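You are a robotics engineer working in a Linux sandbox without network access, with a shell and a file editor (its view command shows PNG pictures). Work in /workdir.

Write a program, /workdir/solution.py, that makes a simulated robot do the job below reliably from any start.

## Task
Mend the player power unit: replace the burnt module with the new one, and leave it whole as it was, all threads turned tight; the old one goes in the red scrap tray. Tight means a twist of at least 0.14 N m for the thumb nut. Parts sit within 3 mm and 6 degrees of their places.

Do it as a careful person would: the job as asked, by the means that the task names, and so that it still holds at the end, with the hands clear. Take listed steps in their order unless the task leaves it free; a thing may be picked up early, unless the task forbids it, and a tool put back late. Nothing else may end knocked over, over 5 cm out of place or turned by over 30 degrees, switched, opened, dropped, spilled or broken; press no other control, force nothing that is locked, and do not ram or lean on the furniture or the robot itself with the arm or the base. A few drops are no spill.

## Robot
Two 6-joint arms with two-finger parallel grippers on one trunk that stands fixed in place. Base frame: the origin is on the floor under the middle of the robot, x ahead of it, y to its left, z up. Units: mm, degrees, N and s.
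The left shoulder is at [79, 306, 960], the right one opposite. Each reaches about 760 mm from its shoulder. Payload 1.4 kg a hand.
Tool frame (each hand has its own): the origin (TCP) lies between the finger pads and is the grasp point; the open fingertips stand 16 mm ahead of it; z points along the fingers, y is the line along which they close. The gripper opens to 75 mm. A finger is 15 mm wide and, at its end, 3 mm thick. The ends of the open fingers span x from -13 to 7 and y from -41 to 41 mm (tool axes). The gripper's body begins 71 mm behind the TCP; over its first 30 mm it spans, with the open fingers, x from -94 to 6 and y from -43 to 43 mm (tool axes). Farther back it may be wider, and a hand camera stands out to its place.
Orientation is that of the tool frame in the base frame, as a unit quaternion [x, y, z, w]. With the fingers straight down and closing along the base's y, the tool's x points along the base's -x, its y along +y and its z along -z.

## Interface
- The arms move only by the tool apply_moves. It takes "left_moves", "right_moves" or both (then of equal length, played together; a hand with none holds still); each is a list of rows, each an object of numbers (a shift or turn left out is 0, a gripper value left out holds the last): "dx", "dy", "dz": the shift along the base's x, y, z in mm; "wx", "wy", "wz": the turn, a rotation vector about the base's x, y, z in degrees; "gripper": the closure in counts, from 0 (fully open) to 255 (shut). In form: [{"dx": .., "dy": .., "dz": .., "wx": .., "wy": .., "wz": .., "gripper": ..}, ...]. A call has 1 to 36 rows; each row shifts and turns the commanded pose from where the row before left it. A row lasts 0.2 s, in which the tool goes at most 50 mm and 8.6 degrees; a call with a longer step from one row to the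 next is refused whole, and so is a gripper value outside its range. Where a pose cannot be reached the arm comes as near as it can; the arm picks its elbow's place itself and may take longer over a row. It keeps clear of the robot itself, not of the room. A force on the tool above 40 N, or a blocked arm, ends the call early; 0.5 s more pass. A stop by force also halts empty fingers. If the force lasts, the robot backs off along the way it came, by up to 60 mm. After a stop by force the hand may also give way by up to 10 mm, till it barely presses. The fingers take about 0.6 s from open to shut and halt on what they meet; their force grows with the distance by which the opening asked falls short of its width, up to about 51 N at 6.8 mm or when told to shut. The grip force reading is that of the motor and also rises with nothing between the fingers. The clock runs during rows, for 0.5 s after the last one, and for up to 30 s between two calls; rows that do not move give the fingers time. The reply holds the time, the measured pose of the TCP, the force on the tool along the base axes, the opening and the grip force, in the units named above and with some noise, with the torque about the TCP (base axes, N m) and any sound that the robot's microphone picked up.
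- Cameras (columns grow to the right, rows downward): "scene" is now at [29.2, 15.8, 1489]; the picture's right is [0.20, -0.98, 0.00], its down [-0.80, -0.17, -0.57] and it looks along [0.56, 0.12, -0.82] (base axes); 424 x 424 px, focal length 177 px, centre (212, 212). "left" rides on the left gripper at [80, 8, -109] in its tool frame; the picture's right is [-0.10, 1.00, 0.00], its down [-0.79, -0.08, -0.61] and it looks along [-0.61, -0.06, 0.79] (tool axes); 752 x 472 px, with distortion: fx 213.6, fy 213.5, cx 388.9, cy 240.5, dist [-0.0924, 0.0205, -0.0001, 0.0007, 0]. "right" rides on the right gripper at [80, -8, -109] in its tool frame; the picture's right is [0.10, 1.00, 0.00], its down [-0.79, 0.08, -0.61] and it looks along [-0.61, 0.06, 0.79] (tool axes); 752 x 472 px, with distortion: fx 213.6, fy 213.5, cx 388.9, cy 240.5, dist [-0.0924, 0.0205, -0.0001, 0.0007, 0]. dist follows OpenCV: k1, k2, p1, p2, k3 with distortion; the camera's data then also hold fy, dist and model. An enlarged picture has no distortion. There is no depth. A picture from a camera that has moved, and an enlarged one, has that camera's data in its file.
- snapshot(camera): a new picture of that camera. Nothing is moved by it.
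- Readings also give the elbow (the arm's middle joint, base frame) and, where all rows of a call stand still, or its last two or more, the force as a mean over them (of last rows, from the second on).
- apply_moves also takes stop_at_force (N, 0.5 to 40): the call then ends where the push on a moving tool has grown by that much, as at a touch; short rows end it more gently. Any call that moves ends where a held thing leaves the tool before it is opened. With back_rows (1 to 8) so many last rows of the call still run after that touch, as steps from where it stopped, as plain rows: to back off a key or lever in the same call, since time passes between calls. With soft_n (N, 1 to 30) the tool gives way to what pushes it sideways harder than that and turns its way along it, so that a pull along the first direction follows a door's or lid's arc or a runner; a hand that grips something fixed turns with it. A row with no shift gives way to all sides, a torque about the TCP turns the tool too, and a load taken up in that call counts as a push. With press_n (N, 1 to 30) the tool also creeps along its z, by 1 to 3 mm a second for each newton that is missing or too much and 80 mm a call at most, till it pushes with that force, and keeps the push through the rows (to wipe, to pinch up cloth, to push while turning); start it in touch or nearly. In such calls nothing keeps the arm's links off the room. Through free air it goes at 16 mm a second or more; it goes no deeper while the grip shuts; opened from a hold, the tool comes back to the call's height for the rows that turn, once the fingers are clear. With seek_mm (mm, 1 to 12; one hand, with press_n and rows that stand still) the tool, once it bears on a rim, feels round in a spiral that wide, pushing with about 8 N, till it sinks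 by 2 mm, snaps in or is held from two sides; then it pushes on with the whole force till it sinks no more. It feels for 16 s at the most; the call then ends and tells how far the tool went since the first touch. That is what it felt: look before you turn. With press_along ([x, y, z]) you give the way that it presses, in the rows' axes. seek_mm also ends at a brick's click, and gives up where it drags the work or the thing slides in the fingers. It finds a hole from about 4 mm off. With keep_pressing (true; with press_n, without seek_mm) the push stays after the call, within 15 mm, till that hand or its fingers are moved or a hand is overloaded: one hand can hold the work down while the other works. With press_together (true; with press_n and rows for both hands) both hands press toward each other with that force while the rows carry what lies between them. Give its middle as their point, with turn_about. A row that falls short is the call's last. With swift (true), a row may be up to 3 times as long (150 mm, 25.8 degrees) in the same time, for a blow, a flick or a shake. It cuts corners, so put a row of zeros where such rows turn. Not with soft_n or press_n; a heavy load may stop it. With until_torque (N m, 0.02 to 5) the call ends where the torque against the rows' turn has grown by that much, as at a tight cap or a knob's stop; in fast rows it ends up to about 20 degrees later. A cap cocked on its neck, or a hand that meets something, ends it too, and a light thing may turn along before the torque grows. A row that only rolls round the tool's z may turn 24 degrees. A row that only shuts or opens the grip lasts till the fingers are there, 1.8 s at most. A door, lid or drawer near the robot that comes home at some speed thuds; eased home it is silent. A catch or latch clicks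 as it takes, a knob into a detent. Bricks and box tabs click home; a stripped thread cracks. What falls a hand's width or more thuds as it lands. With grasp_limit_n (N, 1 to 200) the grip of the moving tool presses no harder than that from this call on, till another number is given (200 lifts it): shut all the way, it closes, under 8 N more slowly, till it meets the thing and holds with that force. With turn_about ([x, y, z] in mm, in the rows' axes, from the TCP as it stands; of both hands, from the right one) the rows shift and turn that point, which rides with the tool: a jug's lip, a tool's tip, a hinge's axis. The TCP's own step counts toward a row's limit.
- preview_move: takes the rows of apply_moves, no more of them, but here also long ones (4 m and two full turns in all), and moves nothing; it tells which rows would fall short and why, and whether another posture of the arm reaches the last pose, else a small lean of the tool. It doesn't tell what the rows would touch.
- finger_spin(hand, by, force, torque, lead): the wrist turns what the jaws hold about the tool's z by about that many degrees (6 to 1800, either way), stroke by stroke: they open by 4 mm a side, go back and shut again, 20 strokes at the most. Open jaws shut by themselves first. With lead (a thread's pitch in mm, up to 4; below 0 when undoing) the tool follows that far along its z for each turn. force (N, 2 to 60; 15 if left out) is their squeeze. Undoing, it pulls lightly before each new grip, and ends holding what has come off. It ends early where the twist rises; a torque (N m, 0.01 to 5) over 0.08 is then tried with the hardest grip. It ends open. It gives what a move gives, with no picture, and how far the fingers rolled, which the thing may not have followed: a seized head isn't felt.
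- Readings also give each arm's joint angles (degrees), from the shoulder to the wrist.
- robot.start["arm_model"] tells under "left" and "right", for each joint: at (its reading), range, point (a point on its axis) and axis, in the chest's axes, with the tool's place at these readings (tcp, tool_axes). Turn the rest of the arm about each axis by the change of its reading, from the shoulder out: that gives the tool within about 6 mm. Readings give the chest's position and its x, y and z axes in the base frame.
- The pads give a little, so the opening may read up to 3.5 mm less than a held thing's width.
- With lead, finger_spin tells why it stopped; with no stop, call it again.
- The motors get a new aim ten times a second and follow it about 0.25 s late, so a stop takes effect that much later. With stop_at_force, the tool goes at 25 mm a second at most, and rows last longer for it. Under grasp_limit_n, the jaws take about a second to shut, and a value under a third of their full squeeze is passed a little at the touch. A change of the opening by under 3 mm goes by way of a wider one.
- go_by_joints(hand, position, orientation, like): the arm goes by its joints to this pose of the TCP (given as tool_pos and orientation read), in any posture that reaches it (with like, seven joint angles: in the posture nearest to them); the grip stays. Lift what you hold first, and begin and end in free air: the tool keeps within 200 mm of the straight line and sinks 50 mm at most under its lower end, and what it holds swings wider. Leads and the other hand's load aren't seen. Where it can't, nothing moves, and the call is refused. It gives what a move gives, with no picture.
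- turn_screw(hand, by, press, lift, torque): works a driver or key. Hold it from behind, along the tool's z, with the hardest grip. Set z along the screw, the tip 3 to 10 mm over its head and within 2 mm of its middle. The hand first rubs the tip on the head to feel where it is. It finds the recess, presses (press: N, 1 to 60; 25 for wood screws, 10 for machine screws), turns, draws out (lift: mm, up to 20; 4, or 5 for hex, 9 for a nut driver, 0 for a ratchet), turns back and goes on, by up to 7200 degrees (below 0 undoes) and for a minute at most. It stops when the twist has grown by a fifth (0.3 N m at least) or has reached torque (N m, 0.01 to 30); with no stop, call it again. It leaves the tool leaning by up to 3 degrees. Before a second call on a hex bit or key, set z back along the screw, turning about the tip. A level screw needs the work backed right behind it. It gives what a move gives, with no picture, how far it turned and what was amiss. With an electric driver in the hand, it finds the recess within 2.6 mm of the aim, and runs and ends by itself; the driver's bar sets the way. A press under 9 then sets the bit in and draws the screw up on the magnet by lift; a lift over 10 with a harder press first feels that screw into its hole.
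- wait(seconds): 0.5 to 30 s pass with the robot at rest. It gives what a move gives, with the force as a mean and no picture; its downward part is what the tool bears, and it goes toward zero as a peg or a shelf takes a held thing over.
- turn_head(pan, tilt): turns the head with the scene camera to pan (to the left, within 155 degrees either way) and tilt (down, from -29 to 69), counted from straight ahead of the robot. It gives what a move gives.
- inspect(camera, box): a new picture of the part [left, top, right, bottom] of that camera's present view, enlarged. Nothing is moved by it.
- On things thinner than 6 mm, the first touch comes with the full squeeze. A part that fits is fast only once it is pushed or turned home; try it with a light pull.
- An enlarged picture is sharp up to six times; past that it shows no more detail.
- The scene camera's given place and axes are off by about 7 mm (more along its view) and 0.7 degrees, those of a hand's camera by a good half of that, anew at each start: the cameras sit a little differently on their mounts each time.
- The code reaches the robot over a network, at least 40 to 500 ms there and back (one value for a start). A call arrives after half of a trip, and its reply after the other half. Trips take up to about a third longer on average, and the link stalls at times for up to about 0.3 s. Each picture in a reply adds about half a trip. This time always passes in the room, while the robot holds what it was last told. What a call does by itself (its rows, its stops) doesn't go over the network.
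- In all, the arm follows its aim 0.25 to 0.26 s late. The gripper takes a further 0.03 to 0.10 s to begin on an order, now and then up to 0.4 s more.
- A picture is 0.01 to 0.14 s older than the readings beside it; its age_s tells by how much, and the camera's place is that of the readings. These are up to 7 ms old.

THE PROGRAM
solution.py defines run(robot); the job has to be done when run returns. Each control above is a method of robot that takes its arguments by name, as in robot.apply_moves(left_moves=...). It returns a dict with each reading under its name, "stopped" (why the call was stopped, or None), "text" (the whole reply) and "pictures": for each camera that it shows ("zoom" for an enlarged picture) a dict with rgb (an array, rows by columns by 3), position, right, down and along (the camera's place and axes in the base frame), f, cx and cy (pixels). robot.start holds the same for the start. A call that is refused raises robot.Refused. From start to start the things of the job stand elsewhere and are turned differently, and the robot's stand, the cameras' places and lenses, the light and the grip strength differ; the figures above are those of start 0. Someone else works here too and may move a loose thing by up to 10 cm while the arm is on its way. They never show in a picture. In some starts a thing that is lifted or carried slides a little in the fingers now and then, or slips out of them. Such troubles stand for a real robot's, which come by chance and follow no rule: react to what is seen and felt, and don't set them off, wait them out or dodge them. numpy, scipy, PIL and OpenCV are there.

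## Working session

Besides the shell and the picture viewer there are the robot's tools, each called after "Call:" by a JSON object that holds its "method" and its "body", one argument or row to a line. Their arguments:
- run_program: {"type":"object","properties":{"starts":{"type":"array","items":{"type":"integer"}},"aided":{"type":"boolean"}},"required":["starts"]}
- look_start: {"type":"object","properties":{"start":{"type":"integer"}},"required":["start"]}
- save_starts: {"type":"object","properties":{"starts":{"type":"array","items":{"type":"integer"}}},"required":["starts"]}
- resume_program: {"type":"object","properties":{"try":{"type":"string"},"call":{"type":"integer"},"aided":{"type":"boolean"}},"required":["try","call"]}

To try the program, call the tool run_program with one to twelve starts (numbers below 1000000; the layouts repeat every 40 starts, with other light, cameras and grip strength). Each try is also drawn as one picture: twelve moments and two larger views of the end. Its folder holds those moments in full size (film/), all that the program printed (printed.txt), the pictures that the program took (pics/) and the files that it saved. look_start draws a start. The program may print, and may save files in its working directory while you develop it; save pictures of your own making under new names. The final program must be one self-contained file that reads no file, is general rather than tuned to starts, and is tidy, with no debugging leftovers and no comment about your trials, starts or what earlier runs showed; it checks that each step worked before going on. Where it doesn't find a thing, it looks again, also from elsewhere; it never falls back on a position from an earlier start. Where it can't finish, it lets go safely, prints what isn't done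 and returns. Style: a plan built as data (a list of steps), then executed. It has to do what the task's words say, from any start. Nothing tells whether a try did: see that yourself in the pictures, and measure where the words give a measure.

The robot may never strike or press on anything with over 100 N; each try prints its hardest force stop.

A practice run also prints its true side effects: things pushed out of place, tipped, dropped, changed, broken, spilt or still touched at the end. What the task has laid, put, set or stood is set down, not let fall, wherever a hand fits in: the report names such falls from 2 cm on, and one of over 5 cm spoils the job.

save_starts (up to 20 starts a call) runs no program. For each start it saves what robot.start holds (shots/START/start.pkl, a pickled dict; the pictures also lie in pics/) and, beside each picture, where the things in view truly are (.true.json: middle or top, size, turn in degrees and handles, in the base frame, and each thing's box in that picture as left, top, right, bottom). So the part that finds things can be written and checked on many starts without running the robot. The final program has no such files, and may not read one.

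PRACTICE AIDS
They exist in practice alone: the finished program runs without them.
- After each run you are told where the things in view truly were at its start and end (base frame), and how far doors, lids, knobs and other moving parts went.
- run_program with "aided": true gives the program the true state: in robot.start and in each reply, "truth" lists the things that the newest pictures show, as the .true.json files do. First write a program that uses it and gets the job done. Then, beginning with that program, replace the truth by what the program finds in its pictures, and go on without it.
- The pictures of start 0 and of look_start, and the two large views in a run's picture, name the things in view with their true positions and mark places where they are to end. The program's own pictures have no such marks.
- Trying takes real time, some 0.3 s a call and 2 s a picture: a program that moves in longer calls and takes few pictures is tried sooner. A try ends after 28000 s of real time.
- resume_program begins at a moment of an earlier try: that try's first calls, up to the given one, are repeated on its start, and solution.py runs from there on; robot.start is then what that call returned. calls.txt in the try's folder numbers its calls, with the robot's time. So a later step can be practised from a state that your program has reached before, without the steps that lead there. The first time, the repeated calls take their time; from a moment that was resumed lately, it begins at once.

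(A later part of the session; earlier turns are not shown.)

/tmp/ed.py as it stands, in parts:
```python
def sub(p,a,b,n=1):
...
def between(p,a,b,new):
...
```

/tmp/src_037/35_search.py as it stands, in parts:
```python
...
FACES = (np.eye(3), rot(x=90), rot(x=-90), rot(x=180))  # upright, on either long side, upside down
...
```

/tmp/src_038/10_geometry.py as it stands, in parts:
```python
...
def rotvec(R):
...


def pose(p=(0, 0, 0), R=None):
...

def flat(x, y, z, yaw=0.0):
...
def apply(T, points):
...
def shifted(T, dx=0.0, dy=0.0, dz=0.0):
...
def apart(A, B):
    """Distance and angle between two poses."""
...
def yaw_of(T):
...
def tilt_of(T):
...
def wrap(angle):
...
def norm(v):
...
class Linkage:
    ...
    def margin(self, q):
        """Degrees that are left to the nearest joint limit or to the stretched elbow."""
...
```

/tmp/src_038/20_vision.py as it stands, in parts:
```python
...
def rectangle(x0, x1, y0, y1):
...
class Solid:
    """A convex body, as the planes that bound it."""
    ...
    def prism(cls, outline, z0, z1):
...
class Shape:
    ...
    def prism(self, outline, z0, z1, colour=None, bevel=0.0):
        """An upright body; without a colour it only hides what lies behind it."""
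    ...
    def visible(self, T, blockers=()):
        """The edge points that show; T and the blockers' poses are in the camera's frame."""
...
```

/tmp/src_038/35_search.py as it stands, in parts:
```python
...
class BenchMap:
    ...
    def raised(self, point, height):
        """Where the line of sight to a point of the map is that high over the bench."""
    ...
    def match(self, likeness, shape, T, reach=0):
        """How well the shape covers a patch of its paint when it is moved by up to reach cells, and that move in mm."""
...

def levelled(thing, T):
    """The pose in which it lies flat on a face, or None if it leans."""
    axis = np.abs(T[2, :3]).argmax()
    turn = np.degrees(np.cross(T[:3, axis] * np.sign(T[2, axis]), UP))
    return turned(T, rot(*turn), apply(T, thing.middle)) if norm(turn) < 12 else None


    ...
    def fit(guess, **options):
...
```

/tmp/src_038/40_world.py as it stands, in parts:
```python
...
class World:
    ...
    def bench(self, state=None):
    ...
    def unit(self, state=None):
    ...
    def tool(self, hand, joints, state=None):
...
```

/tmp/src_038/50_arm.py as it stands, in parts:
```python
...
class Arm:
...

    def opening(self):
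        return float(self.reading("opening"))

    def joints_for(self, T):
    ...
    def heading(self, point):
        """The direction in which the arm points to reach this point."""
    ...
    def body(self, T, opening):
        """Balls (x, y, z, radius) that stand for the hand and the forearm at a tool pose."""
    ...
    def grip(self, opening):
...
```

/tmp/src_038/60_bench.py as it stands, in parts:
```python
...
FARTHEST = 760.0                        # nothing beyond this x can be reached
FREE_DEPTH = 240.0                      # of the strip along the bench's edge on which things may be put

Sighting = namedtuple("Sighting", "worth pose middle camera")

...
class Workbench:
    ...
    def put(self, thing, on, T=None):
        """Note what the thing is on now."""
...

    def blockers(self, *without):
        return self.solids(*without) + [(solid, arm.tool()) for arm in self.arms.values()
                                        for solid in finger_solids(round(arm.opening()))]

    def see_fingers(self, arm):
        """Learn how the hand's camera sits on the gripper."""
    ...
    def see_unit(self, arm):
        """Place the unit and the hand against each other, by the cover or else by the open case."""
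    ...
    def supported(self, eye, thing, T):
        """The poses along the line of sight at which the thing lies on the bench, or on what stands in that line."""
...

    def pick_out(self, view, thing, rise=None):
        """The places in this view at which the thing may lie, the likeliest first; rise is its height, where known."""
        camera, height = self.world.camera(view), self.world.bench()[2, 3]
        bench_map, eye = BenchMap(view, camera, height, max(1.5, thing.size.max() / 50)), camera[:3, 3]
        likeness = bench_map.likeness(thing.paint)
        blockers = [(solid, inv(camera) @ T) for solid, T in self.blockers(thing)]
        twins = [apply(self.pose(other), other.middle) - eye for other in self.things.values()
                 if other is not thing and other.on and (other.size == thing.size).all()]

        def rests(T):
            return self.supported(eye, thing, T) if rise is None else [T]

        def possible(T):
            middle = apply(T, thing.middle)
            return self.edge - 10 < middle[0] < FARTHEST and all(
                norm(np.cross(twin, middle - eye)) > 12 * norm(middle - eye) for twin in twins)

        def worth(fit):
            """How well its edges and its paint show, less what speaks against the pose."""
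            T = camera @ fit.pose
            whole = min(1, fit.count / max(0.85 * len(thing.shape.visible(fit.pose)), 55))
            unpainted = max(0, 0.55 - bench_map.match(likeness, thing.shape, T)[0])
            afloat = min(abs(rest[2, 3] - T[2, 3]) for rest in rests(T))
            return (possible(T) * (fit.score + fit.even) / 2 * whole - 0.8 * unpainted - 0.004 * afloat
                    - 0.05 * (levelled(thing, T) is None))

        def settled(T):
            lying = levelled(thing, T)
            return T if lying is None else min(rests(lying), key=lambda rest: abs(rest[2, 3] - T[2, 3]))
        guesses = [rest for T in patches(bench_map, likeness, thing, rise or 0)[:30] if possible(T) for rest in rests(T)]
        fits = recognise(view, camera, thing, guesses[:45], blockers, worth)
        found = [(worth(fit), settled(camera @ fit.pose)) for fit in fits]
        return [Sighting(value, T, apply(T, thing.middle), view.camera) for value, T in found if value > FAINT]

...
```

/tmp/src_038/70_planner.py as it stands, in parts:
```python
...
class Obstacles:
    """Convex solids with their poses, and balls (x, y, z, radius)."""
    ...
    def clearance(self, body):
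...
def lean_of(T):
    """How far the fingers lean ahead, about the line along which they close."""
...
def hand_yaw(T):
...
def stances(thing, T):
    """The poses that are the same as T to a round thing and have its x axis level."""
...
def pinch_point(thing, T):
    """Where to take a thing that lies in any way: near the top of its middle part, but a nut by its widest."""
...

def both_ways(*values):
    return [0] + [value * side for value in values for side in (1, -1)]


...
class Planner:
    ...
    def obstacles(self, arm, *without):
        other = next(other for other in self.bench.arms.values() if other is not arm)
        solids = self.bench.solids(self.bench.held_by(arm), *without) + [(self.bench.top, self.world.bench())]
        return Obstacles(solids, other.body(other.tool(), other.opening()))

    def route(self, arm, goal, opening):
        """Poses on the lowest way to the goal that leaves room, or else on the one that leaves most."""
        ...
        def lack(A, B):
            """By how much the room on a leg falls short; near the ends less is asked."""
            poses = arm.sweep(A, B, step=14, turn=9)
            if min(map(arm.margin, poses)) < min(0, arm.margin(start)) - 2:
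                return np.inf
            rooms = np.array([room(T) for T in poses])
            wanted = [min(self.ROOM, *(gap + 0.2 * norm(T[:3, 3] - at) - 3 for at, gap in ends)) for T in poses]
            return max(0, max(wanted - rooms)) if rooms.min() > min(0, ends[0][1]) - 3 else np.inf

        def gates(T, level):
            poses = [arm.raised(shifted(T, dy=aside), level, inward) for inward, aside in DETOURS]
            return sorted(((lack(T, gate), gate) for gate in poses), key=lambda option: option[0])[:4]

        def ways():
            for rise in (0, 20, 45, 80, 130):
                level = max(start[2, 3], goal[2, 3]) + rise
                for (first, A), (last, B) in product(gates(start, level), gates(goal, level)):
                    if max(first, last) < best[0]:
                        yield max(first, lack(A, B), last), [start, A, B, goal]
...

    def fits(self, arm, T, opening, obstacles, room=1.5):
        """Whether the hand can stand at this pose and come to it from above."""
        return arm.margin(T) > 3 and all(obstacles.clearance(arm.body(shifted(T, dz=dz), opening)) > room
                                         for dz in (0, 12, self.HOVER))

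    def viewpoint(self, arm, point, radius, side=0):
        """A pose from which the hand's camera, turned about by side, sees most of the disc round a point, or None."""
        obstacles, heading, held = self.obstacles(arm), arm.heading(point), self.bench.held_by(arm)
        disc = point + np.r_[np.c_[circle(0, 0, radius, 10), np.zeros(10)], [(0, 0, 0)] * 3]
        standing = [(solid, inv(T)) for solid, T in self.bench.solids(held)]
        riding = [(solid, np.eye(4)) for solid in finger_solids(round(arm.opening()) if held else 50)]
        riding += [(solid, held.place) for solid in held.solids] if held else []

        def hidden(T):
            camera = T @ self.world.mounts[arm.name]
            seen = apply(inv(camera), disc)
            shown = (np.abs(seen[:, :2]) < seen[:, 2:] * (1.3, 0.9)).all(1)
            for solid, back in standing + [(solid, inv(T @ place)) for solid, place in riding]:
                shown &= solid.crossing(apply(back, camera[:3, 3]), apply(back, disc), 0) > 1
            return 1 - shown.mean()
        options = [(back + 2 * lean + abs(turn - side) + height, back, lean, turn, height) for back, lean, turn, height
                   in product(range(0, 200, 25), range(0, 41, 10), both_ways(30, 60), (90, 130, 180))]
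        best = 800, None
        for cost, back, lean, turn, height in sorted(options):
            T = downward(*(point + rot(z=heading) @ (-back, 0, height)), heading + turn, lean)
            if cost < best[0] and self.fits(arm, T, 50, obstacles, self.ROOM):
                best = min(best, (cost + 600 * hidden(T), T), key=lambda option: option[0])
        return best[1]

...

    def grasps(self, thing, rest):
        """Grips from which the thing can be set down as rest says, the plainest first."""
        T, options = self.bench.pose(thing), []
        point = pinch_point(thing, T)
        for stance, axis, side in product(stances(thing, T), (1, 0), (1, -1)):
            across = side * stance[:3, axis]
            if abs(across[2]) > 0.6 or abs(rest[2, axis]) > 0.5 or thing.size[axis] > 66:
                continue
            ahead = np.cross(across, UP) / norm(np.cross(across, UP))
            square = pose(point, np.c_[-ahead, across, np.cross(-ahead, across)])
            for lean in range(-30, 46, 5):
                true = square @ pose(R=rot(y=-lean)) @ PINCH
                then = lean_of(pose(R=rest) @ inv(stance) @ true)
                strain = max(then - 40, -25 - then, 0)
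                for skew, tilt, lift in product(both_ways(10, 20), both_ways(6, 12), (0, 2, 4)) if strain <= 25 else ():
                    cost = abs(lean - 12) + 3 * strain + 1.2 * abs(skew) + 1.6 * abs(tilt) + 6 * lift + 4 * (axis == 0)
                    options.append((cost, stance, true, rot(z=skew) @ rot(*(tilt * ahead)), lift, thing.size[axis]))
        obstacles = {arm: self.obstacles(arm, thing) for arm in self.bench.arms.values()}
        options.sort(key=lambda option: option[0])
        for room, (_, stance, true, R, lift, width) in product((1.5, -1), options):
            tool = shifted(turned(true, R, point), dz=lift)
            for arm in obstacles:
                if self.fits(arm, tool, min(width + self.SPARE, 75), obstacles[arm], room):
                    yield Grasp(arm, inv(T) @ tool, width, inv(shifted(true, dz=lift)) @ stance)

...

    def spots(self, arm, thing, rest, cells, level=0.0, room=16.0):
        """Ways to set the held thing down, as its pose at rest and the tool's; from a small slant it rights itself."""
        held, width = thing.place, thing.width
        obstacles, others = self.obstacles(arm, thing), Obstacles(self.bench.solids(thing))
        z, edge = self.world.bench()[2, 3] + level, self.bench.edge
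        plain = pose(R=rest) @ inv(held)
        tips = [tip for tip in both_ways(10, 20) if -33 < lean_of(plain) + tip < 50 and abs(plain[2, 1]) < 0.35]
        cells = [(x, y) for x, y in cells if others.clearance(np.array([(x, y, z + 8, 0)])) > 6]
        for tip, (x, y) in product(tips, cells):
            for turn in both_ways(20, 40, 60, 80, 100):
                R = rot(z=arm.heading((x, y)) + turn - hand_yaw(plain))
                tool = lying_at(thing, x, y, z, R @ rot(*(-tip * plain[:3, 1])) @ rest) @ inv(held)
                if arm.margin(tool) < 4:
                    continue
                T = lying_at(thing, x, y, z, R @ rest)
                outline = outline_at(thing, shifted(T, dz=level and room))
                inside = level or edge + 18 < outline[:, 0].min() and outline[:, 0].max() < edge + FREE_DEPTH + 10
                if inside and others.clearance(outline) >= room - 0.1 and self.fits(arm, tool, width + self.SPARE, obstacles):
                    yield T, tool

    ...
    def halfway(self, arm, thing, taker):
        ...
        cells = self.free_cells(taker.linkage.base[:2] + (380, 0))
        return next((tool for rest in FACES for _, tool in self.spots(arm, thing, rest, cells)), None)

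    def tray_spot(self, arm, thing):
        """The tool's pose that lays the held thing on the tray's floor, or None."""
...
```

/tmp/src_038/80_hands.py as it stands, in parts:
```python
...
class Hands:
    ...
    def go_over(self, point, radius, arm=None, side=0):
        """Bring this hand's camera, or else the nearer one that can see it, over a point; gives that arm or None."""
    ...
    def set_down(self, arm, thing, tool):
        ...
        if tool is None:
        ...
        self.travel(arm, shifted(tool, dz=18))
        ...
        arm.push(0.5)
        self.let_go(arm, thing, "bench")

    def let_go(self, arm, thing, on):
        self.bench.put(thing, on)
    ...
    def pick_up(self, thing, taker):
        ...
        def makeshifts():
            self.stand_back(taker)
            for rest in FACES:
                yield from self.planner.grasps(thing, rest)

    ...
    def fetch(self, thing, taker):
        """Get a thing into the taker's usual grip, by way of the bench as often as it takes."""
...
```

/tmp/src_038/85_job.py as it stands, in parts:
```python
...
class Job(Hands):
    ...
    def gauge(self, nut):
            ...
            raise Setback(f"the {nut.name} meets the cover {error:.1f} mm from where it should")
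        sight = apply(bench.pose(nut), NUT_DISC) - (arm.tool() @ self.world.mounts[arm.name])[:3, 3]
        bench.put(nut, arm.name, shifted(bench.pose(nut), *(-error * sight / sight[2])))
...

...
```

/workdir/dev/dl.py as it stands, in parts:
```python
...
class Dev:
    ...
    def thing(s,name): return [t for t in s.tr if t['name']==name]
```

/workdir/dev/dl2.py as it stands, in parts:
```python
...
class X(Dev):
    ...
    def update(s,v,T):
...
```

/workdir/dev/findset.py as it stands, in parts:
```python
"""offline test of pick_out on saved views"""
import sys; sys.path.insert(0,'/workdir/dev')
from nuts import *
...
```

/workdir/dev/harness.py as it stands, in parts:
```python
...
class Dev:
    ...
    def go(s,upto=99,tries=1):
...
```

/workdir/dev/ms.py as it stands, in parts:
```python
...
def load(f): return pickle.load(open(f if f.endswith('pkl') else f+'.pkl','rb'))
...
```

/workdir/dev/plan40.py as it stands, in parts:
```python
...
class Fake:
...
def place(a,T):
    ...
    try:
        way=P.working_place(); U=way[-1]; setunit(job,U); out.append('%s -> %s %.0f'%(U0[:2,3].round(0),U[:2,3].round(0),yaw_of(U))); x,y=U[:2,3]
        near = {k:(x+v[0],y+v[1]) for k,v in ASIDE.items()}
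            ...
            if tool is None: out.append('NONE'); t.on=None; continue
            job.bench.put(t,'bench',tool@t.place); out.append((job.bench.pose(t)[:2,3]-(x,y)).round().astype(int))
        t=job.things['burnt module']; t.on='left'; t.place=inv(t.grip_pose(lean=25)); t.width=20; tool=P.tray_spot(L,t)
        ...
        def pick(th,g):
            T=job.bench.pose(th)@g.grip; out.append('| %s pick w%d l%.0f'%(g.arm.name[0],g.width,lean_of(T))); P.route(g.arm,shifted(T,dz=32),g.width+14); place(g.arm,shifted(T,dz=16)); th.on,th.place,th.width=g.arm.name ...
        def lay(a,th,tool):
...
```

```bash
cd /workdir; python3 mont.py v.png 3 0 0.6 runs/038_start25/v0{19,20,24,25,29}_newmodule.jpg runs/038_start23/v021_newmodule.jpg runs/038_start23/v0{15,16,20}_newmodule.jpg;  grep -B4 "!!!!!" runs/038_start29/log.txt runs/038_start13/log.txt | cut -c17-220
```

```text
/log.txt-156.5 #60 v023_newmodule r sc 0.90 n 102 d [-0.3 -0.   1.7] [0.9 1.2 0.3] 7.5s
/log.txt-167.8 #61 r travel<stand_back U [ 596.  -172.7  225.2] F [0.1, 0.3, 0.5] op 45.6   
/log.txt-172.1 #62 l travel<close_in U [-49.6 -96.8  62. ] F [0.1, -0.4, 0.1] op 45.6   
/log.txt-172.1 #63 v024_newmodule l sc 0.00 n 76 d [0. 0. 0.] [ 0. -0.  0.] 3.6s
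/log.txt:!!!!! get new module: the new module does not show where it lay

/log.txt-260.5 #117 v042_newmodule l sc 0.79 n 99 d [ 0.1  2.1 -3.8] [ 1.7  1.2 -0.9] 2.1s
/log.txt-265.9 #118 l travel<stand_back U [-183.3 -202.1  225.2] F [-1.2, -1.0, -0.8] op 46.5   
/log.txt-269.6 #119 l travel<close_in U [-159.8   15.9   44.6] F [0.7, -0.8, -0.3] op 46.5   
/log.txt-269.6 #120 v043_newmodule l sc 0.56 n 130 d [-0.   0.5  3.6] [-1.1  1.1 -0.1] 3.7s
/log.txt:!!!!! get new module: the new module does not show where it lay

/log.txt-454.1 #178 l travel<go_over U [-316.9  -84.   102.8] F [1.5, 1.8, -0.4] op 18.9   
/log.txt-454.1 #179 v069_find_tray l [] 0.1s
/log.txt-456.8 #180 l travel<go_over U [-311.3   19.2  139.1] F [1.0, -0.4, -0.4] op 18.9   
/log.txt-456.8 #181 v070_find_tray l [] 0.1s
/log.txt:!!!!! scrap new module: the tray is not to be found

/log.txt- 96.1 #37 r settle<close_in U [329.  140.7  12.6] F [1.0, 0.5, 0.6] op 45.8   
/log.txt- 97.1 #38 r settle<close_in U [327.8 140.5  12.2] F [-0.3, -0.4, 0.6] op 45.8   
/log.txt- 98.0 #39 r settle<close_in U [327.3 141.5  12.6] F [1.2, 0.8, 1.6] op 45.8   
/log.txt- 99.1 #40 r grip<shut_on U [327.3 140.6  12.3] F [-0.5, -0.7, 0.3] op 24.9   
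/log.txt:!!!!! get new module: the fingers closed to 24.9 mm on the new module, which is 32 wide

/log.txt-234.8 #85 v035_find_newmodule r ['0.41 [ 550. -322.  914.] y71 t0'] 3.1s
/log.txt-241.3 #86 r travel<stand_back U [ 594.9 -199.6  222. ] F [0.2, 1.1, 0.2] op 50.0   
/log.txt-244.8 #87 l travel<go_over U [-349.1  145.7  107.4] F [2.1, 1.0, 0.2] op 49.6   
/log.txt-244.8 #88 v036_find_newmodule l [] 1.1s
/log.txt:!!!!! get new module: the new module is not to be found

/log.txt-326.9 #127 v049_newmodule l sc 0.71 n 108 d [0.7 0.  4.8] [-0.7 -4.2  2.1] 2.2s
/log.txt-333.8 #128 l travel<stand_back U [-188.9 -226.9  227.1] F [0.0, 0.5, 0.9] op 33.9   
/log.txt-338.2 #129 l travel<close_in U [-148.9    5.6   48. ] F [-0.7, -0.4, 1.3] op 33.9   
/log.txt-338.2 #130 v050_newmodule l sc 0.62 n 107 d [-4.6  1.2 -4.2] [-0.7 -3.  -0.5] 3.3s
/log.txt:!!!!! get new module: the new module does not show where it lay

/log.txt-498.2 #184 l travel<go_over U [-325.6   99.4   99.1] F [-0.3, -0.2, 0.7] op 18.5   
/log.txt-498.2 #185 v074_find_tray l [] 0.1s
/log.txt-503.5 #186 l travel<go_over U [307.4  70.6 103.6] F [-1.1, -0.1, 0.1] op 18.5   
/log.txt-503.5 #187 v075_find_tray l ['0.61 [484. -84. 759.] y90 t0'] 3.6s
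/log.txt:!!!!! scrap new module: the tray is not to be found
```

View /workdir/v.png

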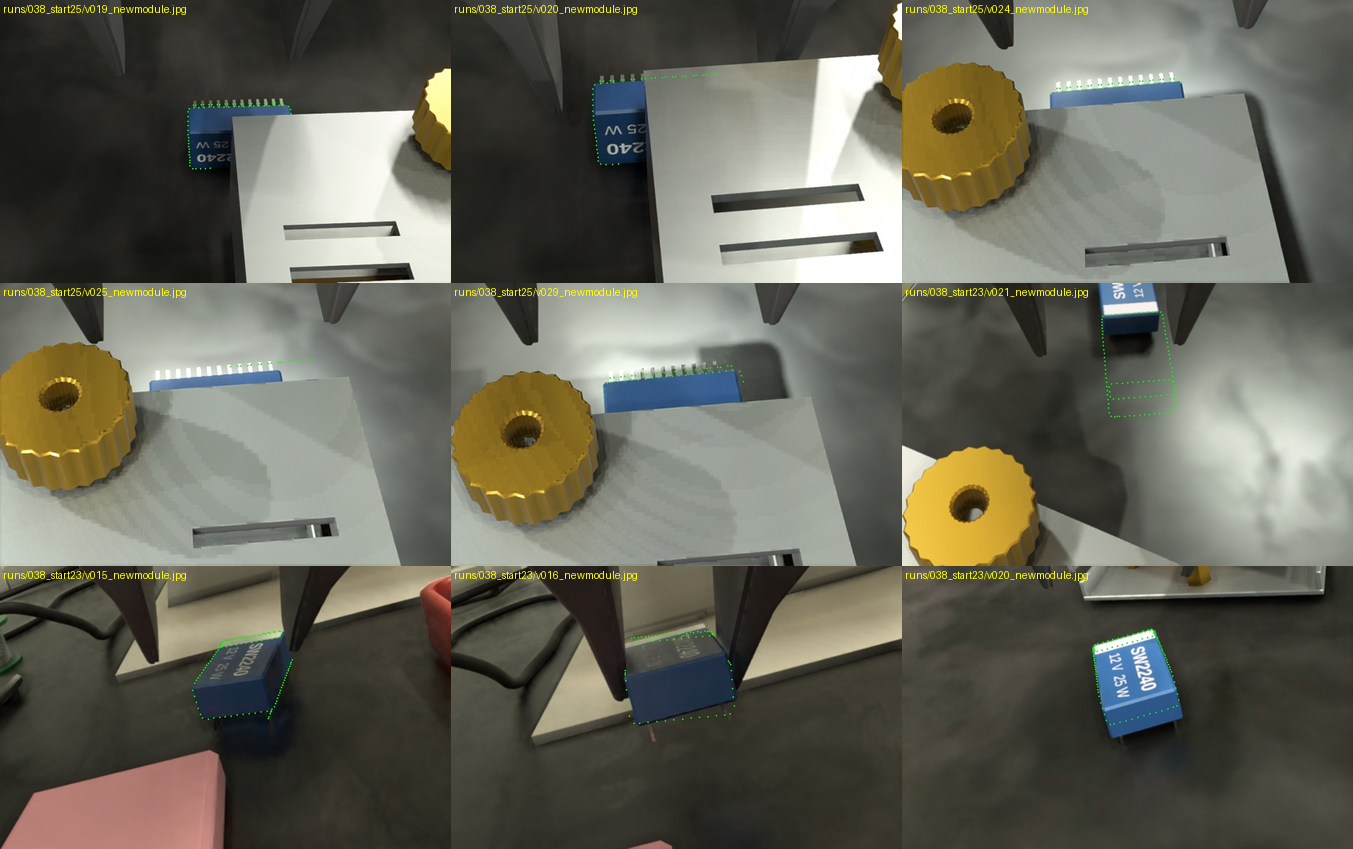

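```bash
cd /workdir; grep "v0" runs/038_start13/log.txt | sed -n '11,52p' | cut -c1-200; python3 mont.py v.png 4 0 0.45 runs/038_start13/v0{13,14,15}_newmodule.jpg runs/038_start13/v0{16,17,18,19}_find*.jpg runs/038_start13/v0{47,48,49,50}_newmodule.jpg runs/038_start29/v0{24,40,41,42,43}_newmodule.jpg
```

```text
 67.2 #27 v011_find_newmodule r ['0.91 [ 567. -108.  755.] y76 t0'] 1.7s
 71.7 #29 v012_find_newmodule r ['0.98 [ 564. -115.  755.] y74 t0'] 5.2s
 71.7 #30 v013_newmodule r sc 1.00 n 109 d [-0.   0.3  0.2] [ 0.9 -1.   0.1] 2.2s
 88.8 #33 v014_newmodule r sc 0.91 n 131 d [ 8.6 -0.3 -0.5] [-0.8 -0.6  0.1] 5.3s
 92.7 #35 v015_newmodule r sc 0.96 n 106 d [ 2.3  0.8 -0.2] [ 0.1 -0.4  0.5] 1.0s
105.7 #43 v016_find_newmodule r ['0.77 [ 567. -113.  765.] y170 t90'] 3.2s
111.5 #45 v017_find_newmodule r ['0.38 [ 565. -115.  764.] y-7 t90'] 3.7s
117.5 #50 v018_find_newmodule s ['0.43 [734. 611. 758.] y54 t90'] 3.4s
117.5 #50 v019_find_newmodule s ['0.64 [570. -97. 761.] y-1 t90', '0.52 [ 542. -318.  927.] y157 t60'] 5.6s
131.1 #52 v020_find_newmodule r ['0.55 [ 567. -114.  764.] y-166 t90'] 2.8s
138.4 #54 v021_find_newmodule r ['0.76 [ 565. -107.  764.] y168 t90'] 2.8s
144.6 #56 v022_find_newmodule r ['0.52 [ 568. -115.  765.] y-170 t90'] 3.6s
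162.6 #59 v023_find_newmodule r ['0.61 [ 569. -117.  758.] y-179 t90'] 5.2s
171.1 #61 v024_find_newmodule r ['0.50 [ 566. -117.  765.] y-174 t90'] 2.3s
181.9 #63 v025_find_newmodule r [] 0.6s
191.5 #66 v026_find_newmodule l ['0.56 [ 573. -110.  756.] y115 t180'] 4.3s
199.4 #68 v027_find_newmodule l [] 0.3s
202.7 #70 v028_find_newmodule l [] 0.6s
209.2 #72 v029_find_newmodule l [] 1.0s
212.6 #74 v030_find_newmodule l [] 1.8s
216.6 #76 v031_find_newmodule l [] 0.1s
219.3 #78 v032_find_newmodule l [] 0.4s
222.2 #80 v033_find_newmodule l [] 0.1s
229.8 #83 v034_find_newmodule r ['0.37 [ 584. -110.  751.] y20 t27'] 1.8s
234.8 #85 v035_find_newmodule r ['0.41 [ 550. -322.  914.] y71 t0'] 3.1s
244.8 #88 v036_find_newmodule l [] 1.1s
254.1 #91 v037_find_newmodule r ['0.57 [ 574. -115.  760.] y-0 t90'] 2.2s
260.2 #96 v038_find_newmodule s ['0.51 [746. 616. 761.] y47 t161'] 1.9s
260.2 #96 v039_find_newmodule s ['0.64 [570. -97. 761.] y-1 t90'] 3.2s
270.3 #98 v040_find_newmodule r ['0.64 [ 565. -115.  765.] y-173 t90'] 1.3s
275.9 #100 v041_find_newmodule r ['0.73 [ 565. -107.  765.] y-40 t90'] 1.8s
281.8 #102 v042_find_newmodule r ['0.80 [ 566. -115.  765.] y177 t90'] 1.9s
281.8 #103 v043_newmodule r sc 0.93 n 128 d [ 3.3 -3.5 -0.5] [0.1 0.1 0.9] 3.3s
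295.8 #106 v044_newmodule l sc 0.97 n 108 d [-1.4  4.8 10.3] [-2.4 -1.3  0.6] 2.5s
301.2 #110 v045_newmodule l sc 0.98 n 108 d [-0.4 -1.2  0.5] [-2.  -0.6 -0.6] 1.1s
309.3 #117 v046_newmodule l sc 0.85 n 78 d [-2.9  1.  -1.3] [-1.2 -0.7  2.1] 0.3s
309.3 #118 v047_newmodule l sc 0.82 n 78 d [ 0.   0.  -0.2] [ 0.4  0.1 -0.2] 0.2s
319.2 #120 v048_newmodule l sc 1.00 n 77 d [-0.2 -1.   0.6] [ 0.2  0.3 -0.8] 0.1s
326.9 #127 v049_newmodule l sc 0.71 n 108 d [0.7 0.  4.8] [-0.7 -4.2  2.1] 2.2s
338.2 #130 v050_newmodule l sc 0.62 n 107 d [-4.6  1.2 -4.2] [-0.7 -3.  -0.5] 3.3s
345.3 #133 v051_find_newmodule l ['0.89 [475. 370. 754.] y-87 t0'] 2.3s
345.3 #134 v052_find_newmodule l ['0.98 [475. 370. 756.] y-87 t0'] 2.2s
```

View /workdir/v.png

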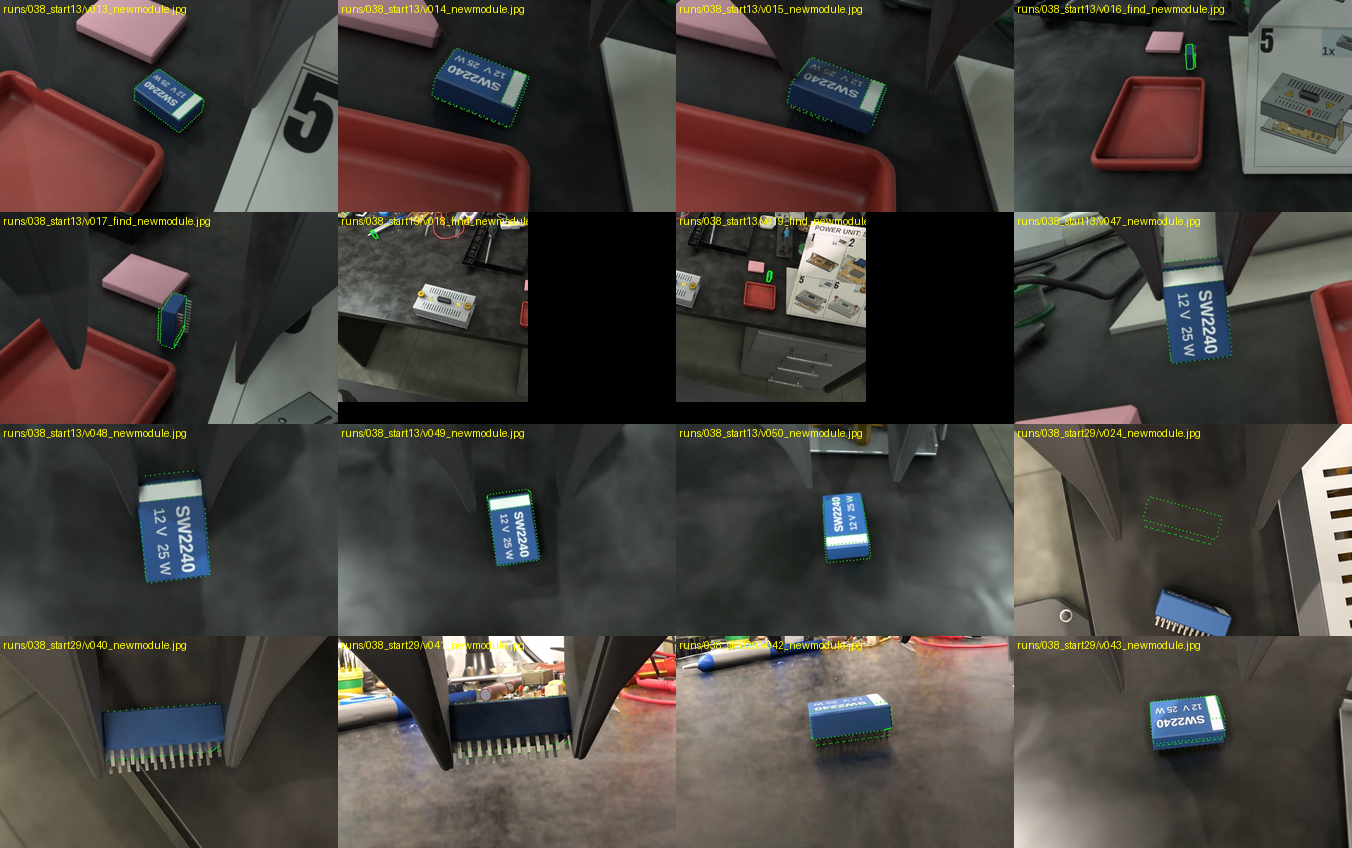

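```bash
cd /workdir; cat > dev/restore.py <<'EOF'
import sys; sys.path.insert(0,'/workdir/dev')
from plan40 import *
def restore(run,tag):
    d=load(f'/workdir/runs/{run}/state{tag}.pkl'); job=Job(Fake(load(f'/workdir/runs/{run}/start.pkl')))
    o=dict(job=job,bench=job.bench,world=job.world,left=job.left,right=job.right); o.update(job.things)
    for n,x in o.items(): x.__dict__.update(d['objs'].get(n,{}))
    for a in (job.left,job.right): place(a,REST[a.name])
    return job
def tell_grasp(job,th,g):
    T=job.bench.pose(th); tool=T@g.grip; a=g.arm
    return '%s w%d lean %.0f yaw %.0f side %.0f skew %.0f pinch z %.1f margin %.0f'%(a.name,g.width,lean_of(tool),wrap(hand_yaw(tool)-a.heading(tool[:3,3])),np.degrees(np.arcsin(tool[2,1])),norm(rotvec(g.grip@g.held))if 0 else apart(g.grip,inv(g.held))[1],(tool@inv(PINCH))[2,3]-job.world.bench()[2,3],a.margin(tool))
EOF
python3 - <<'EOF'
import sys; sys.path.insert(0,'/workdir/dev')
from restore import *
job=restore('038_start25','_fail'); m=job.things['new module']; print(m.on,job.bench.pose(m)[:3,3],m.last_known)
d=load('runs/038_start25/v041_newmodule.pkl'); job.bench.put(m,'bench',d['C']@d['fit'][0]); P=job.planner
for rest in FACES[:2]:
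    for i,g in zip(range(3),P.grasps(m,rest)):
        goal=shifted(job.bench.pose(m)@g.grip,dz=32); L=g.arm
        print(tell_grasp(job,m,g),'hover margin %.1f'%L.margin(goal),L.joints_for(goal),[round(L.margin(L.raised(goal,z)),1) for z in (985,1005,1030)])
        try: P.route(L,goal,46); print('ok')
        except Setback as e: print(e)
print(job.left.linkage.low,job.left.linkage.high)
job=restore('038_start13','2'); m=job.things['new module']; P=job.planner
d=load('runs/038_start13/v013_newmodule.pkl'); job.bench.put(m,'bench',d['C']@d['fit'][0])
for i,g in zip(range(12),P.grasps(m,FACES[0])): print(tell_grasp(job,m,g))
EOF
```

```text
bench [443.97 345.86 758.78] [442.46 336.24 758.41]
left w32 lean 10 yaw 80 side 1 skew 0 pinch z 19.7 margin 32 hover margin 31.3 [  8.02  33.96  98.35  46.11  -9.95 -82.3 ] [np.float64(5.0), np.float64(1.9), np.float64(-7.2)]
ok
left w32 lean 5 yaw 80 side 1 skew 0 pinch z 19.7 margin 32 hover margin 30.6 [ 10.28  35.01  97.04  47.19  -5.04 -80.16] [np.float64(4.0), np.float64(1.9), np.float64(-8.3)]
ok
left w32 lean 10 yaw 81 side 7 skew 6 pinch z 19.7 margin 28 hover margin 27.0 [  7.48  39.27  89.67  55.47 -11.11 -82.87] [np.float64(1.7), np.float64(-10.3), np.float64(-19.1)]
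ok
[-173.  -88.    2.  -88.  -88. -118.] [148. 118. 175.  88.  88. 118.]
right w32 lean 30 yaw -27 side -11 skew 16 pinch z 14.3 margin 15
right w32 lean 35 yaw -37 side -11 skew 12 pinch z 16.3 margin 16
right w32 lean 30 yaw -27 side -11 skew 16 pinch z 16.3 margin 15
left w32 lean 40 yaw 24 side -11 skew 12 pinch z 16.3 margin 4
right w32 lean 40 yaw -37 side -11 skew 12 pinch z 16.3 margin 19
right w32 lean 35 yaw -27 side -11 skew 16 pinch z 16.3 margin 20
right w32 lean 40 yaw -27 side -11 skew 16 pinch z 16.3 margin 24
left w32 lean 40 yaw 14 side -11 skew 16 pinch z 16.3 margin 4
right w32 lean 40 yaw -47 side -11 skew 16 pinch z 16.3 margin 14
left w32 lean 45 yaw 24 side -11 skew 12 pinch z 16.3 margin 10
right w32 lean 45 yaw -37 side -11 skew 12 pinch z 16.3 margin 23
right w32 lean 40 yaw -57 side -11 skew 23 pinch z 16.3 margin 6
```

```bash
cd /workdir; cat > /tmp/e2.py <<'EOF'
import sys; sys.path.insert(0,'/workdir/dev')
from ed import *
# clutter
sub('60_bench.py','''FREE_DEPTH = 240.0                      # of the strip along the bench's edge on which things may be put
''','''FREE_DEPTH = 240.0                      # of the strip along the bench's edge on which things may be put
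CLUTTER = Solid.prism(rectangle(0, 800, -50, 50), 0, 70)
''')
sub('60_bench.py','''    def blockers(self, *without):''','''    def clutter(self):
        """Blocks for the back of the bench, which is taken to be full but for the room round the things of the job."""
        corners = [apply(self.pose(thing), thing.corners) for thing in self.things.values() if thing.on in ("bench", "unit")]
        corners = np.concatenate(corners)
        return [(CLUTTER, self.world.bench() @ flat(
            np.max(corners[np.abs(corners[:, 1] - y) < 85, 0] + 45, initial=self.edge + FREE_DEPTH), y, 0))
            for y in range(-400, 900, 100)]

    def blockers(self, *without):''')
sub('70_planner.py','''*without) + [(self.bench.top, self.world.bench())]
        return Obstacles(solids, other''','''*without) + [(self.bench.top, self.world.bench())]
        return Obstacles(solids + self.bench.clutter(), other''')
# route: gates of their own height, goal may be tight
sub('70_planner.py','''if rooms.min() > min(0, ends[0][1]) - 3 else np.inf''','''if rooms.min() > min(0, ends[0][1], ends[1][1]) - 3 else np.inf''')
sub('70_planner.py','''        def gates(T, level):
            poses''','''        def gates(T, rise):
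            level = min(max(start[2, 3], goal[2, 3]), T[2, 3] + 100) + rise
            poses''')
sub('70_planner.py','''                level = max(start[2, 3], goal[2, 3]) + rise
                for (first, A), (last, B) in product(gates(start, level), gates(goal, level)):''','''                for (first, A), (last, B) in product(gates(start, rise), gates(goal, rise)):''')
# line of sight
between('70_planner.py','    def fits(self, arm, T','    def viewpoint','''    def fits(self, arm, T, opening, obstacles, room=1.5):
        """Whether the hand can stand at this pose and come to it from above; unless it is tight, with a view of its tips."""
        sight = np.linspace(self.world.mounts[arm.name][:3, 3], inv(PINCH)[:3, 3], 10)[:-1 if room > 0 else 1]
        return arm.margin(T) > 3 and all(
            obstacles.clearance(np.r_[arm.body(shifted(T, dz=dz), opening), np.c_[apply(T, sight), np.zeros(len(sight))]]) > room
            for dz in (0, 12, self.HOVER))

''')
sub('70_planner.py','best = 800, None','best = 620, None')
sub('70_planner.py','self.fits(arm, T, 50, obstacles, self.ROOM):','self.fits(arm, T, 50, obstacles, 1.5 * self.ROOM):')
# grasp costs
sub('70_planner.py','''                for skew, tilt, lift in product(both_ways(10, 20), both_ways(6, 12), (0, 2, 4)) if strain <= 25 else ():
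                    cost = abs(lean - 12) + 3 * strain + 1.2 * abs(skew) + 1.6 * abs(tilt) + 6 * lift + 4 * (axis == 0)
''','''                for skew, tilt, lift in product(both_ways(10, 20, 28), both_ways(6, 12), (0, 2, 4)) if strain <= 25 else ():
                    awry = (1.2 * abs(skew) + 1.6 * abs(tilt)) * (thing.size[axis] / thing.size[1]) ** 2
                    cost = abs(lean - 12) + 3 * strain + awry + 6 * lift + 4 * (axis == 0)
''')
sub('70_planner.py','''    def spots(self, arm, thing, rest, cells, level=0.0, room=16.0):''','''    def spots(self, arm, thing, rest, cells, level=0.0, room=16.0, most_turn=100):''')
sub('70_planner.py','for turn in both_ways(20, 40, 60, 80, 100):','for turn in both_ways(*range(20, most_turn + 1, 20)):')
sub('70_planner.py','''        return next((tool for rest in FACES for _, tool in self.spots(arm, thing, rest, cells)), None)

    def tray_spot''','''        return next((tool for rest, (room, turn) in product(FACES, ((35, 0), (16, 100)))
                     for _, tool in self.spots(arm, thing, rest, cells, room=room, most_turn=turn)), None)

    def tray_spot''')
# worth
sub('60_bench.py','''            whole = min(1, fit.count / max(0.85 * len(thing.shape.visible(fit.pose)), 55))
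            unpainted = max(0, 0.55 - bench_map.match(likeness, thing.shape, T)[0])
''','''            count = len(thing.shape.visible(fit.pose))
            whole = min(1, fit.count / np.clip(0.85 * count, 55, 0.4 * count + 50))
            unpainted = max(0, 0.55 * fit.count / max(count, 1) - bench_map.match(likeness, thing.shape, T)[0])
''')
# rested
sub('35_search.py','def levelled(thing, T):','def levelled(thing, T, within=12):')
sub('35_search.py','if norm(turn) < 12 else None','if norm(turn) < within else None')
sub('60_bench.py','''    def pick_out(self, view, thing, rise=None):''','''    def rested(self, eye, thing, T, within=12):
        """The nearest pose, as seen from there, in which the thing lies flat on something; T itself if it leans."""
        lying = levelled(thing, T, within)
        return T if lying is None else min(self.supported(eye, thing, lying), key=lambda rest: abs(rest[2, 3] - T[2, 3]))

    def pick_out(self, view, thing, rise=None):''')
between('60_bench.py','''        def rests(T):''','''        def possible''','''        def rests(T):
            return self.supported(eye, thing, T) if rise is None else [T]

''')
between('60_bench.py','''
        def settled(T):''','''        guesses = [rest''','')
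sub('60_bench.py','settled(camera @ fit.pose))','self.rested(eye, thing, camera @ fit.pose))')
sub('50_arm.py','''    def opening(self):''','''    def eye(self):
        return (self.tool() @ self.world.mounts[self.name])[:3, 3]

    def opening(self):''')
sub('85_job.py','(arm.tool() @ self.world.mounts[arm.name])[:3, 3]','arm.eye()')
sub('80_hands.py','''        self.let_go(arm, thing, "bench")
''','''        self.let_go(arm, thing, "bench")
        self.bench.put(thing, "bench", self.bench.rested(arm.eye(), thing, self.bench.pose(thing), 28))
''')
EOF
python3 /tmp/e2.py; python3 - <<'EOF'
p='/workdir/dev/plan40.py'; s=open(p).read()
s=s.replace("out.append('| %s pick w%d l%.0f'%(g.arm.name[0],g.width,lean_of(T)));","out.append('| %s pick w%d l%.0f y%.0f side%.0f sk%.0f z%.0f'%(g.arm.name[0],g.width,lean_of(T),wrap(hand_yaw(T)-g.arm.heading(T[:3,3])),np.degrees(np.arcsin(T[2,1])),apart(g.grip,inv(g.held))[1],(T@inv(PINCH))[2,3]-750));")
s=s.replace("out.append((job.bench.pose(t)[:2,3]-(x,y)).round().astype(int))","pass")
s=s.replace("out.append('%s -> %s %.0f'%(U0[:2,3].round(0),U[:2,3].round(0),yaw_of(U)));","")
open(p,'w').write(s)
EOF
cd dev; (timeout 550 python3 plan40.py $(seq 0 19) > /tmp/p1.txt 2>&1 &) ; timeout 560 python3 plan40.py $(seq 20 39) > /tmp/p2.txt 2>&1; sleep 20; cat /tmp/p1.txt /tmp/p2.txt | cut -c1-250
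```

```text
0 390 tray 25 | r pick w20 l10 y35 side0 sk0 z13 put [438  -9] l10 | l pick w20 l15 y-3 side0 sk0 z13 3.6s
1 240 tray 25 | l pick w32 l30 y18 side-12 sk12 z15 put [324 383] l30 | l pick w20 l15 y-91 side-0 sk0 z13 16.6s
2 290 tray 35 | r pick w20 l10 y25 side0 sk0 z13 put [428  53] l10 | l pick w20 l15 y-103 side-0 sk0 z13 3.5s
3 390 tray 35 | l pick w32 l30 y13 side0 sk0 z13 put [546 333] l30 | l pick w20 l15 y-90 side-0 sk0 z13 3.5s
4 340 tray 25 | r pick w20 l20 y-15 side-12 sk12 z13 put [442  63] l20 | l pick w20 l15 y-105 side0 sk0 z13 4.1s
5 240 tray 25 | l pick w32 l30 y-2 side0 sk0 z13 put [342 437] l30 | l pick w20 l15 y91 side-0 sk0 z13 9.6s
6 340 tray 25 | r pick w32 l40 y-72 side0 sk0 z13 put [442  63] l40 | l pick w20 l15 y-15 side-0 sk0 z13 5.1s
7 390 tray 35 | l pick w20 l25 y17 side0 sk0 z13 put [420 369] l25 | l pick w20 l15 y-100 side0 sk0 z13 5.4s
8 340 tray 25 | l pick w32 l25 y21 side0 sk0 z13 put [406 365] l25 | l pick w20 l15 y-90 side-0 sk0 z13 6.6s
9 340 tray 45 | r pick w20 l35 y-94 side6 sk21 z13 put [442  53] l35 | l pick w20 l15 y76 side0 sk0 z13 7.1s
10 290 tray 25 | r pick w20 l10 y-53 side0 sk0 z13 put [410  63] l10 | l pick w20 l15 y80 side0 sk0 z13 3.9s
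11 290 tray 25 | r pick w32 l10 y4 side0 sk0 z13 put [428  49] l10 | l pick w20 l15 y-12 side-0 sk0 z13 4.9s
12 340 tray 45 | r pick w20 l10 y32 side0 sk0 z13 put [424  53] l10 | l pick w20 l15 y-102 side-0 sk0 z13 3.9s
13 390 tray 25 | r pick w32 l25 y-33 side-6 sk6 z13 put [456  59] l25 | l pick w20 l15 y104 side0 sk0 z13 4.8s
14 240 tray 25 | l pick w20 l15 y13 side0 sk0 z13 1.8s
15 290 tray 25 | r pick w20 l10 y-58 side-0 sk0 z19 put [374 167] l34 | l pick w20 l15 y80 side0 sk0 z13 8.6s
16 390 tray 45 | r pick w20 l25 y26 side-6 sk6 z13 put [456  49] l25 | l pick w20 l15 y74 side-0 sk0 z13 4.5s
17 340 tray 35 | r pick w20 l10 y16 side0 sk0 z13 put [424  49] l10 | l pick w20 l15 y79 side0 sk0 z13 3.7s
18 340 tray 25 | l pick w20 l10 y39 side0 sk0 z13 put [406 365] l10 | l pick w20 l15 y-100 side0 sk0 z13 7.2s
19 390 tray 25 | l pick w20 l10 y-44 side0 sk0 z13 put [420 383] l10 | l pick w20 l15 y-100 side-0 sk0 z13 4.8s
20 340 tray 25 | r pick w20 l30 y-80 side0 sk0 z13 put [442  49] l30 | l pick w20 l15 y-105 side-0 sk0 z13 5.1s
21 340 tray 25 | l pick w20 l20 y5 side0 sk0 z13 put [406 365] l20 | l pick w20 l15 y-100 side-0 sk0 z13 7.3s
22 340 tray 35 | r pick w20 l10 y-45 side0 sk0 z13 put [424  49] l10 | l pick w20 l15 y-102 side0 sk0 z13 3.5s
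23 340 tray 25 | l pick w20 l40 y-36 side6 sk29 z13 put [406 365] l40 | l pick w20 l15 y100 side0 sk0 z13 11.5s
24 340 tray 25 | l pick w20 l15 y-29 side0 sk0 z13 1.1s
25 290 tray 35 | r pick w32 l45 y-47 side0 sk0 z21 put [410  53] l-25 | l pick w20 l15 y91 side0 sk0 z13 4.5s
26 340 tray 25 | r pick w32 l20 y-13 side0 sk0 z13 put [442  49] l20 | l pick w20 l15 y106 side0 sk0 z13 4.0s
27 290 tray 25 | l pick w20 l15 y95 side0 sk0 z13 1.6s
28 290 tray 25 | l pick w20 l15 y-62 side0 sk0 z13 1.7s
29 290 tray 25 | r pick w32 l30 y-92 side0 sk0 z19 put [441  76] l30 | l pick w32 l40 y-79 side-0 sk28 z19 put [410 351] l-30 | l pick w20 l15 y-10 side0 sk0 z13 9.8s
30 340 tray 45 | r pick w20 l10 y-19 side0 sk0 z13 put [424  53] l10 | l pick w20 l15 y-102 side0 sk0 z13 3.9s
31 240 tray 25 | r pick w20 l10 y58 side0 sk0 z13 put [378  49] l10 | l pick w20 l15 y-94 side-0 sk0 z13 4.8s
32 290 tray 25 | r pick w20 l5 y15 side-0 sk10 z19 put [410  63] l-21 | l pick w20 l15 y0 side-0 sk0 z13 5.9s
33 390 tray 35 | r pick w20 l35 y-34 side0 sk0 z22 put [456  49] l35 | l pick w20 l15 y-87 side0 sk0 z13 4.0s
34 440 tray 35 | l pick w20 l45 y-25 side6 sk29 z13 put [488  95] l45 | l pick w20 l15 y-100 side-0 sk0 z13 8.0s
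35 290 tray 25 | l pick w20 l30 y-16 side0 sk0 z13 2.8s
36 440 tray 35 | l pick w20 l40 y4 side6 sk6 z13 put [488  41] l40 | l pick w20 l15 y-100 side-0 sk0 z13 6.8s
37 390 tray 35 | r pick w20 l10 y-20 side0 sk0 z13 put [438  49] l10 | l pick w20 l15 y77 side-0 sk0 z13 4.8s
38 290 tray 25 | r pick w20 l10 y-31 side-12 sk23 z13 put [428  59] l10 | l pick w20 l15 y-103 side0 sk0 z13 6.1s
39 290 tray 25 | l pick w20 l15 y-10 side0 sk0 z13 1.5s
```

```bash
cd /workdir; cat > /tmp/e3.py <<'EOF'
import sys; sys.path.insert(0,'/workdir/dev')
from ed import *
between('70_planner.py','    def grasps(self, thing, rest):','        obstacles = {arm','''    def grasps(self, thing):
        """Grips from which the thing can be set down upright, or else nearer to that, the plainest first."""
        T, options = self.bench.pose(thing), []
        point = pinch_point(thing, T)
        for stance, axis, side in product(stances(thing, T), (1, 0), (1, -1)):
            across = side * stance[:3, axis]
            if abs(across[2]) > 0.6 or thing.size[axis] > 66:
                continue
            ahead = np.cross(across, UP) / norm(np.cross(across, UP))
            square = pose(point, np.c_[-ahead, across, np.cross(-ahead, across)])
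            for lean in range(-30, 46, 5):
                true = square @ pose(R=rot(y=-lean)) @ PINCH
                plain = abs(lean - 12) + 4 * (axis == 0) + setting_cost(inv(stance) @ true)
                for skew, tilt, lift in product(both_ways(10, 20, 28), both_ways(6, 12), (0, 2, 4)) if plain < np.inf else ():
                    cost = plain + (1.2 * abs(skew) + 1.6 * abs(tilt)) * (thing.size[axis] / thing.size[1]) ** 2 + 6 * lift
                    options.append((cost, stance, true, rot(z=skew) @ rot(*(tilt * ahead)), lift, thing.size[axis]))
''')
sub('70_planner.py','''def both_ways(*values):''','''def setting_cost(grip):
    """How awkward it is to set a thing down from this grip, and how far from upright it then lies."""
    costs = [np.inf]
    for face in FACES:
        tool = pose(R=face) @ grip
        strain = max(lean_of(tool) - 40, -25 - lean_of(tool), 0)
        if strain <= 25 and abs(tool[2, 1]) < 0.5:
            costs.append(3 * strain + 1.45 * tilt_of(face))
    return min(costs)


def both_ways(*values):''')
sub('80_hands.py','''            for rest in FACES:
                yield from self.planner.grasps(thing, rest)''','''            yield from self.planner.grasps(thing)''')
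EOF
python3 /tmp/e3.py; cd dev; timeout 560 python3 plan40.py 25 29 15 32 13 | cut -c1-350; cd ..; cat > solution.py <<'EOF'
import sys; sys.path.insert(0,'/workdir/dev')
from harness import *
core.Job.get=lambda s,n: s.fetch(s.things[n],s.left)
def tie(s):
    s.go_over(apply(s.world.unit(),(0,0,54)),45,s.right); s.bench.see_fingers(s.right); s.bench.see_unit(s.right)
core.Job.tie=tie
PLAN[2:]=[("tie",),("get","new module"),("scrap","new module"),("stand_clear",)]
def run(robot):
    core.ATTEMPTS=4
    Dev(robot).go(tries=2)
EOF
```

```text
25 290 tray 35 | r pick w32 l45 y-47 side0 sk0 z21 put [410  53] l-25 | l pick w20 l15 y91 side0 sk0 z13 5.8s
29 290 tray 25 | r pick w32 l30 y-92 side0 sk0 z19 put [441  76] l30 | l pick w32 l10 y74 side0 sk0 z19 put [385 385] l10 | l pick w32 l-25 y-0 side0 sk0 z19 put [410 369] l45 | l pick w20 l15 y90 side0 sk0 z13 12.1s
15 290 tray 25 | r pick w20 l10 y-58 side-0 sk0 z19 put [374 167] l34 | l pick w20 l15 y80 side0 sk0 z13 6.5s
32 290 tray 25 | r pick w20 l5 y15 side-0 sk10 z19 put [410  63] l-21 | l pick w20 l15 y0 side-0 sk0 z13 5.6s
13 390 tray 25 | r pick w32 l25 y-33 side-6 sk6 z13 put [456  59] l25 | l pick w20 l15 y104 side0 sk0 z13 4.2s
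```

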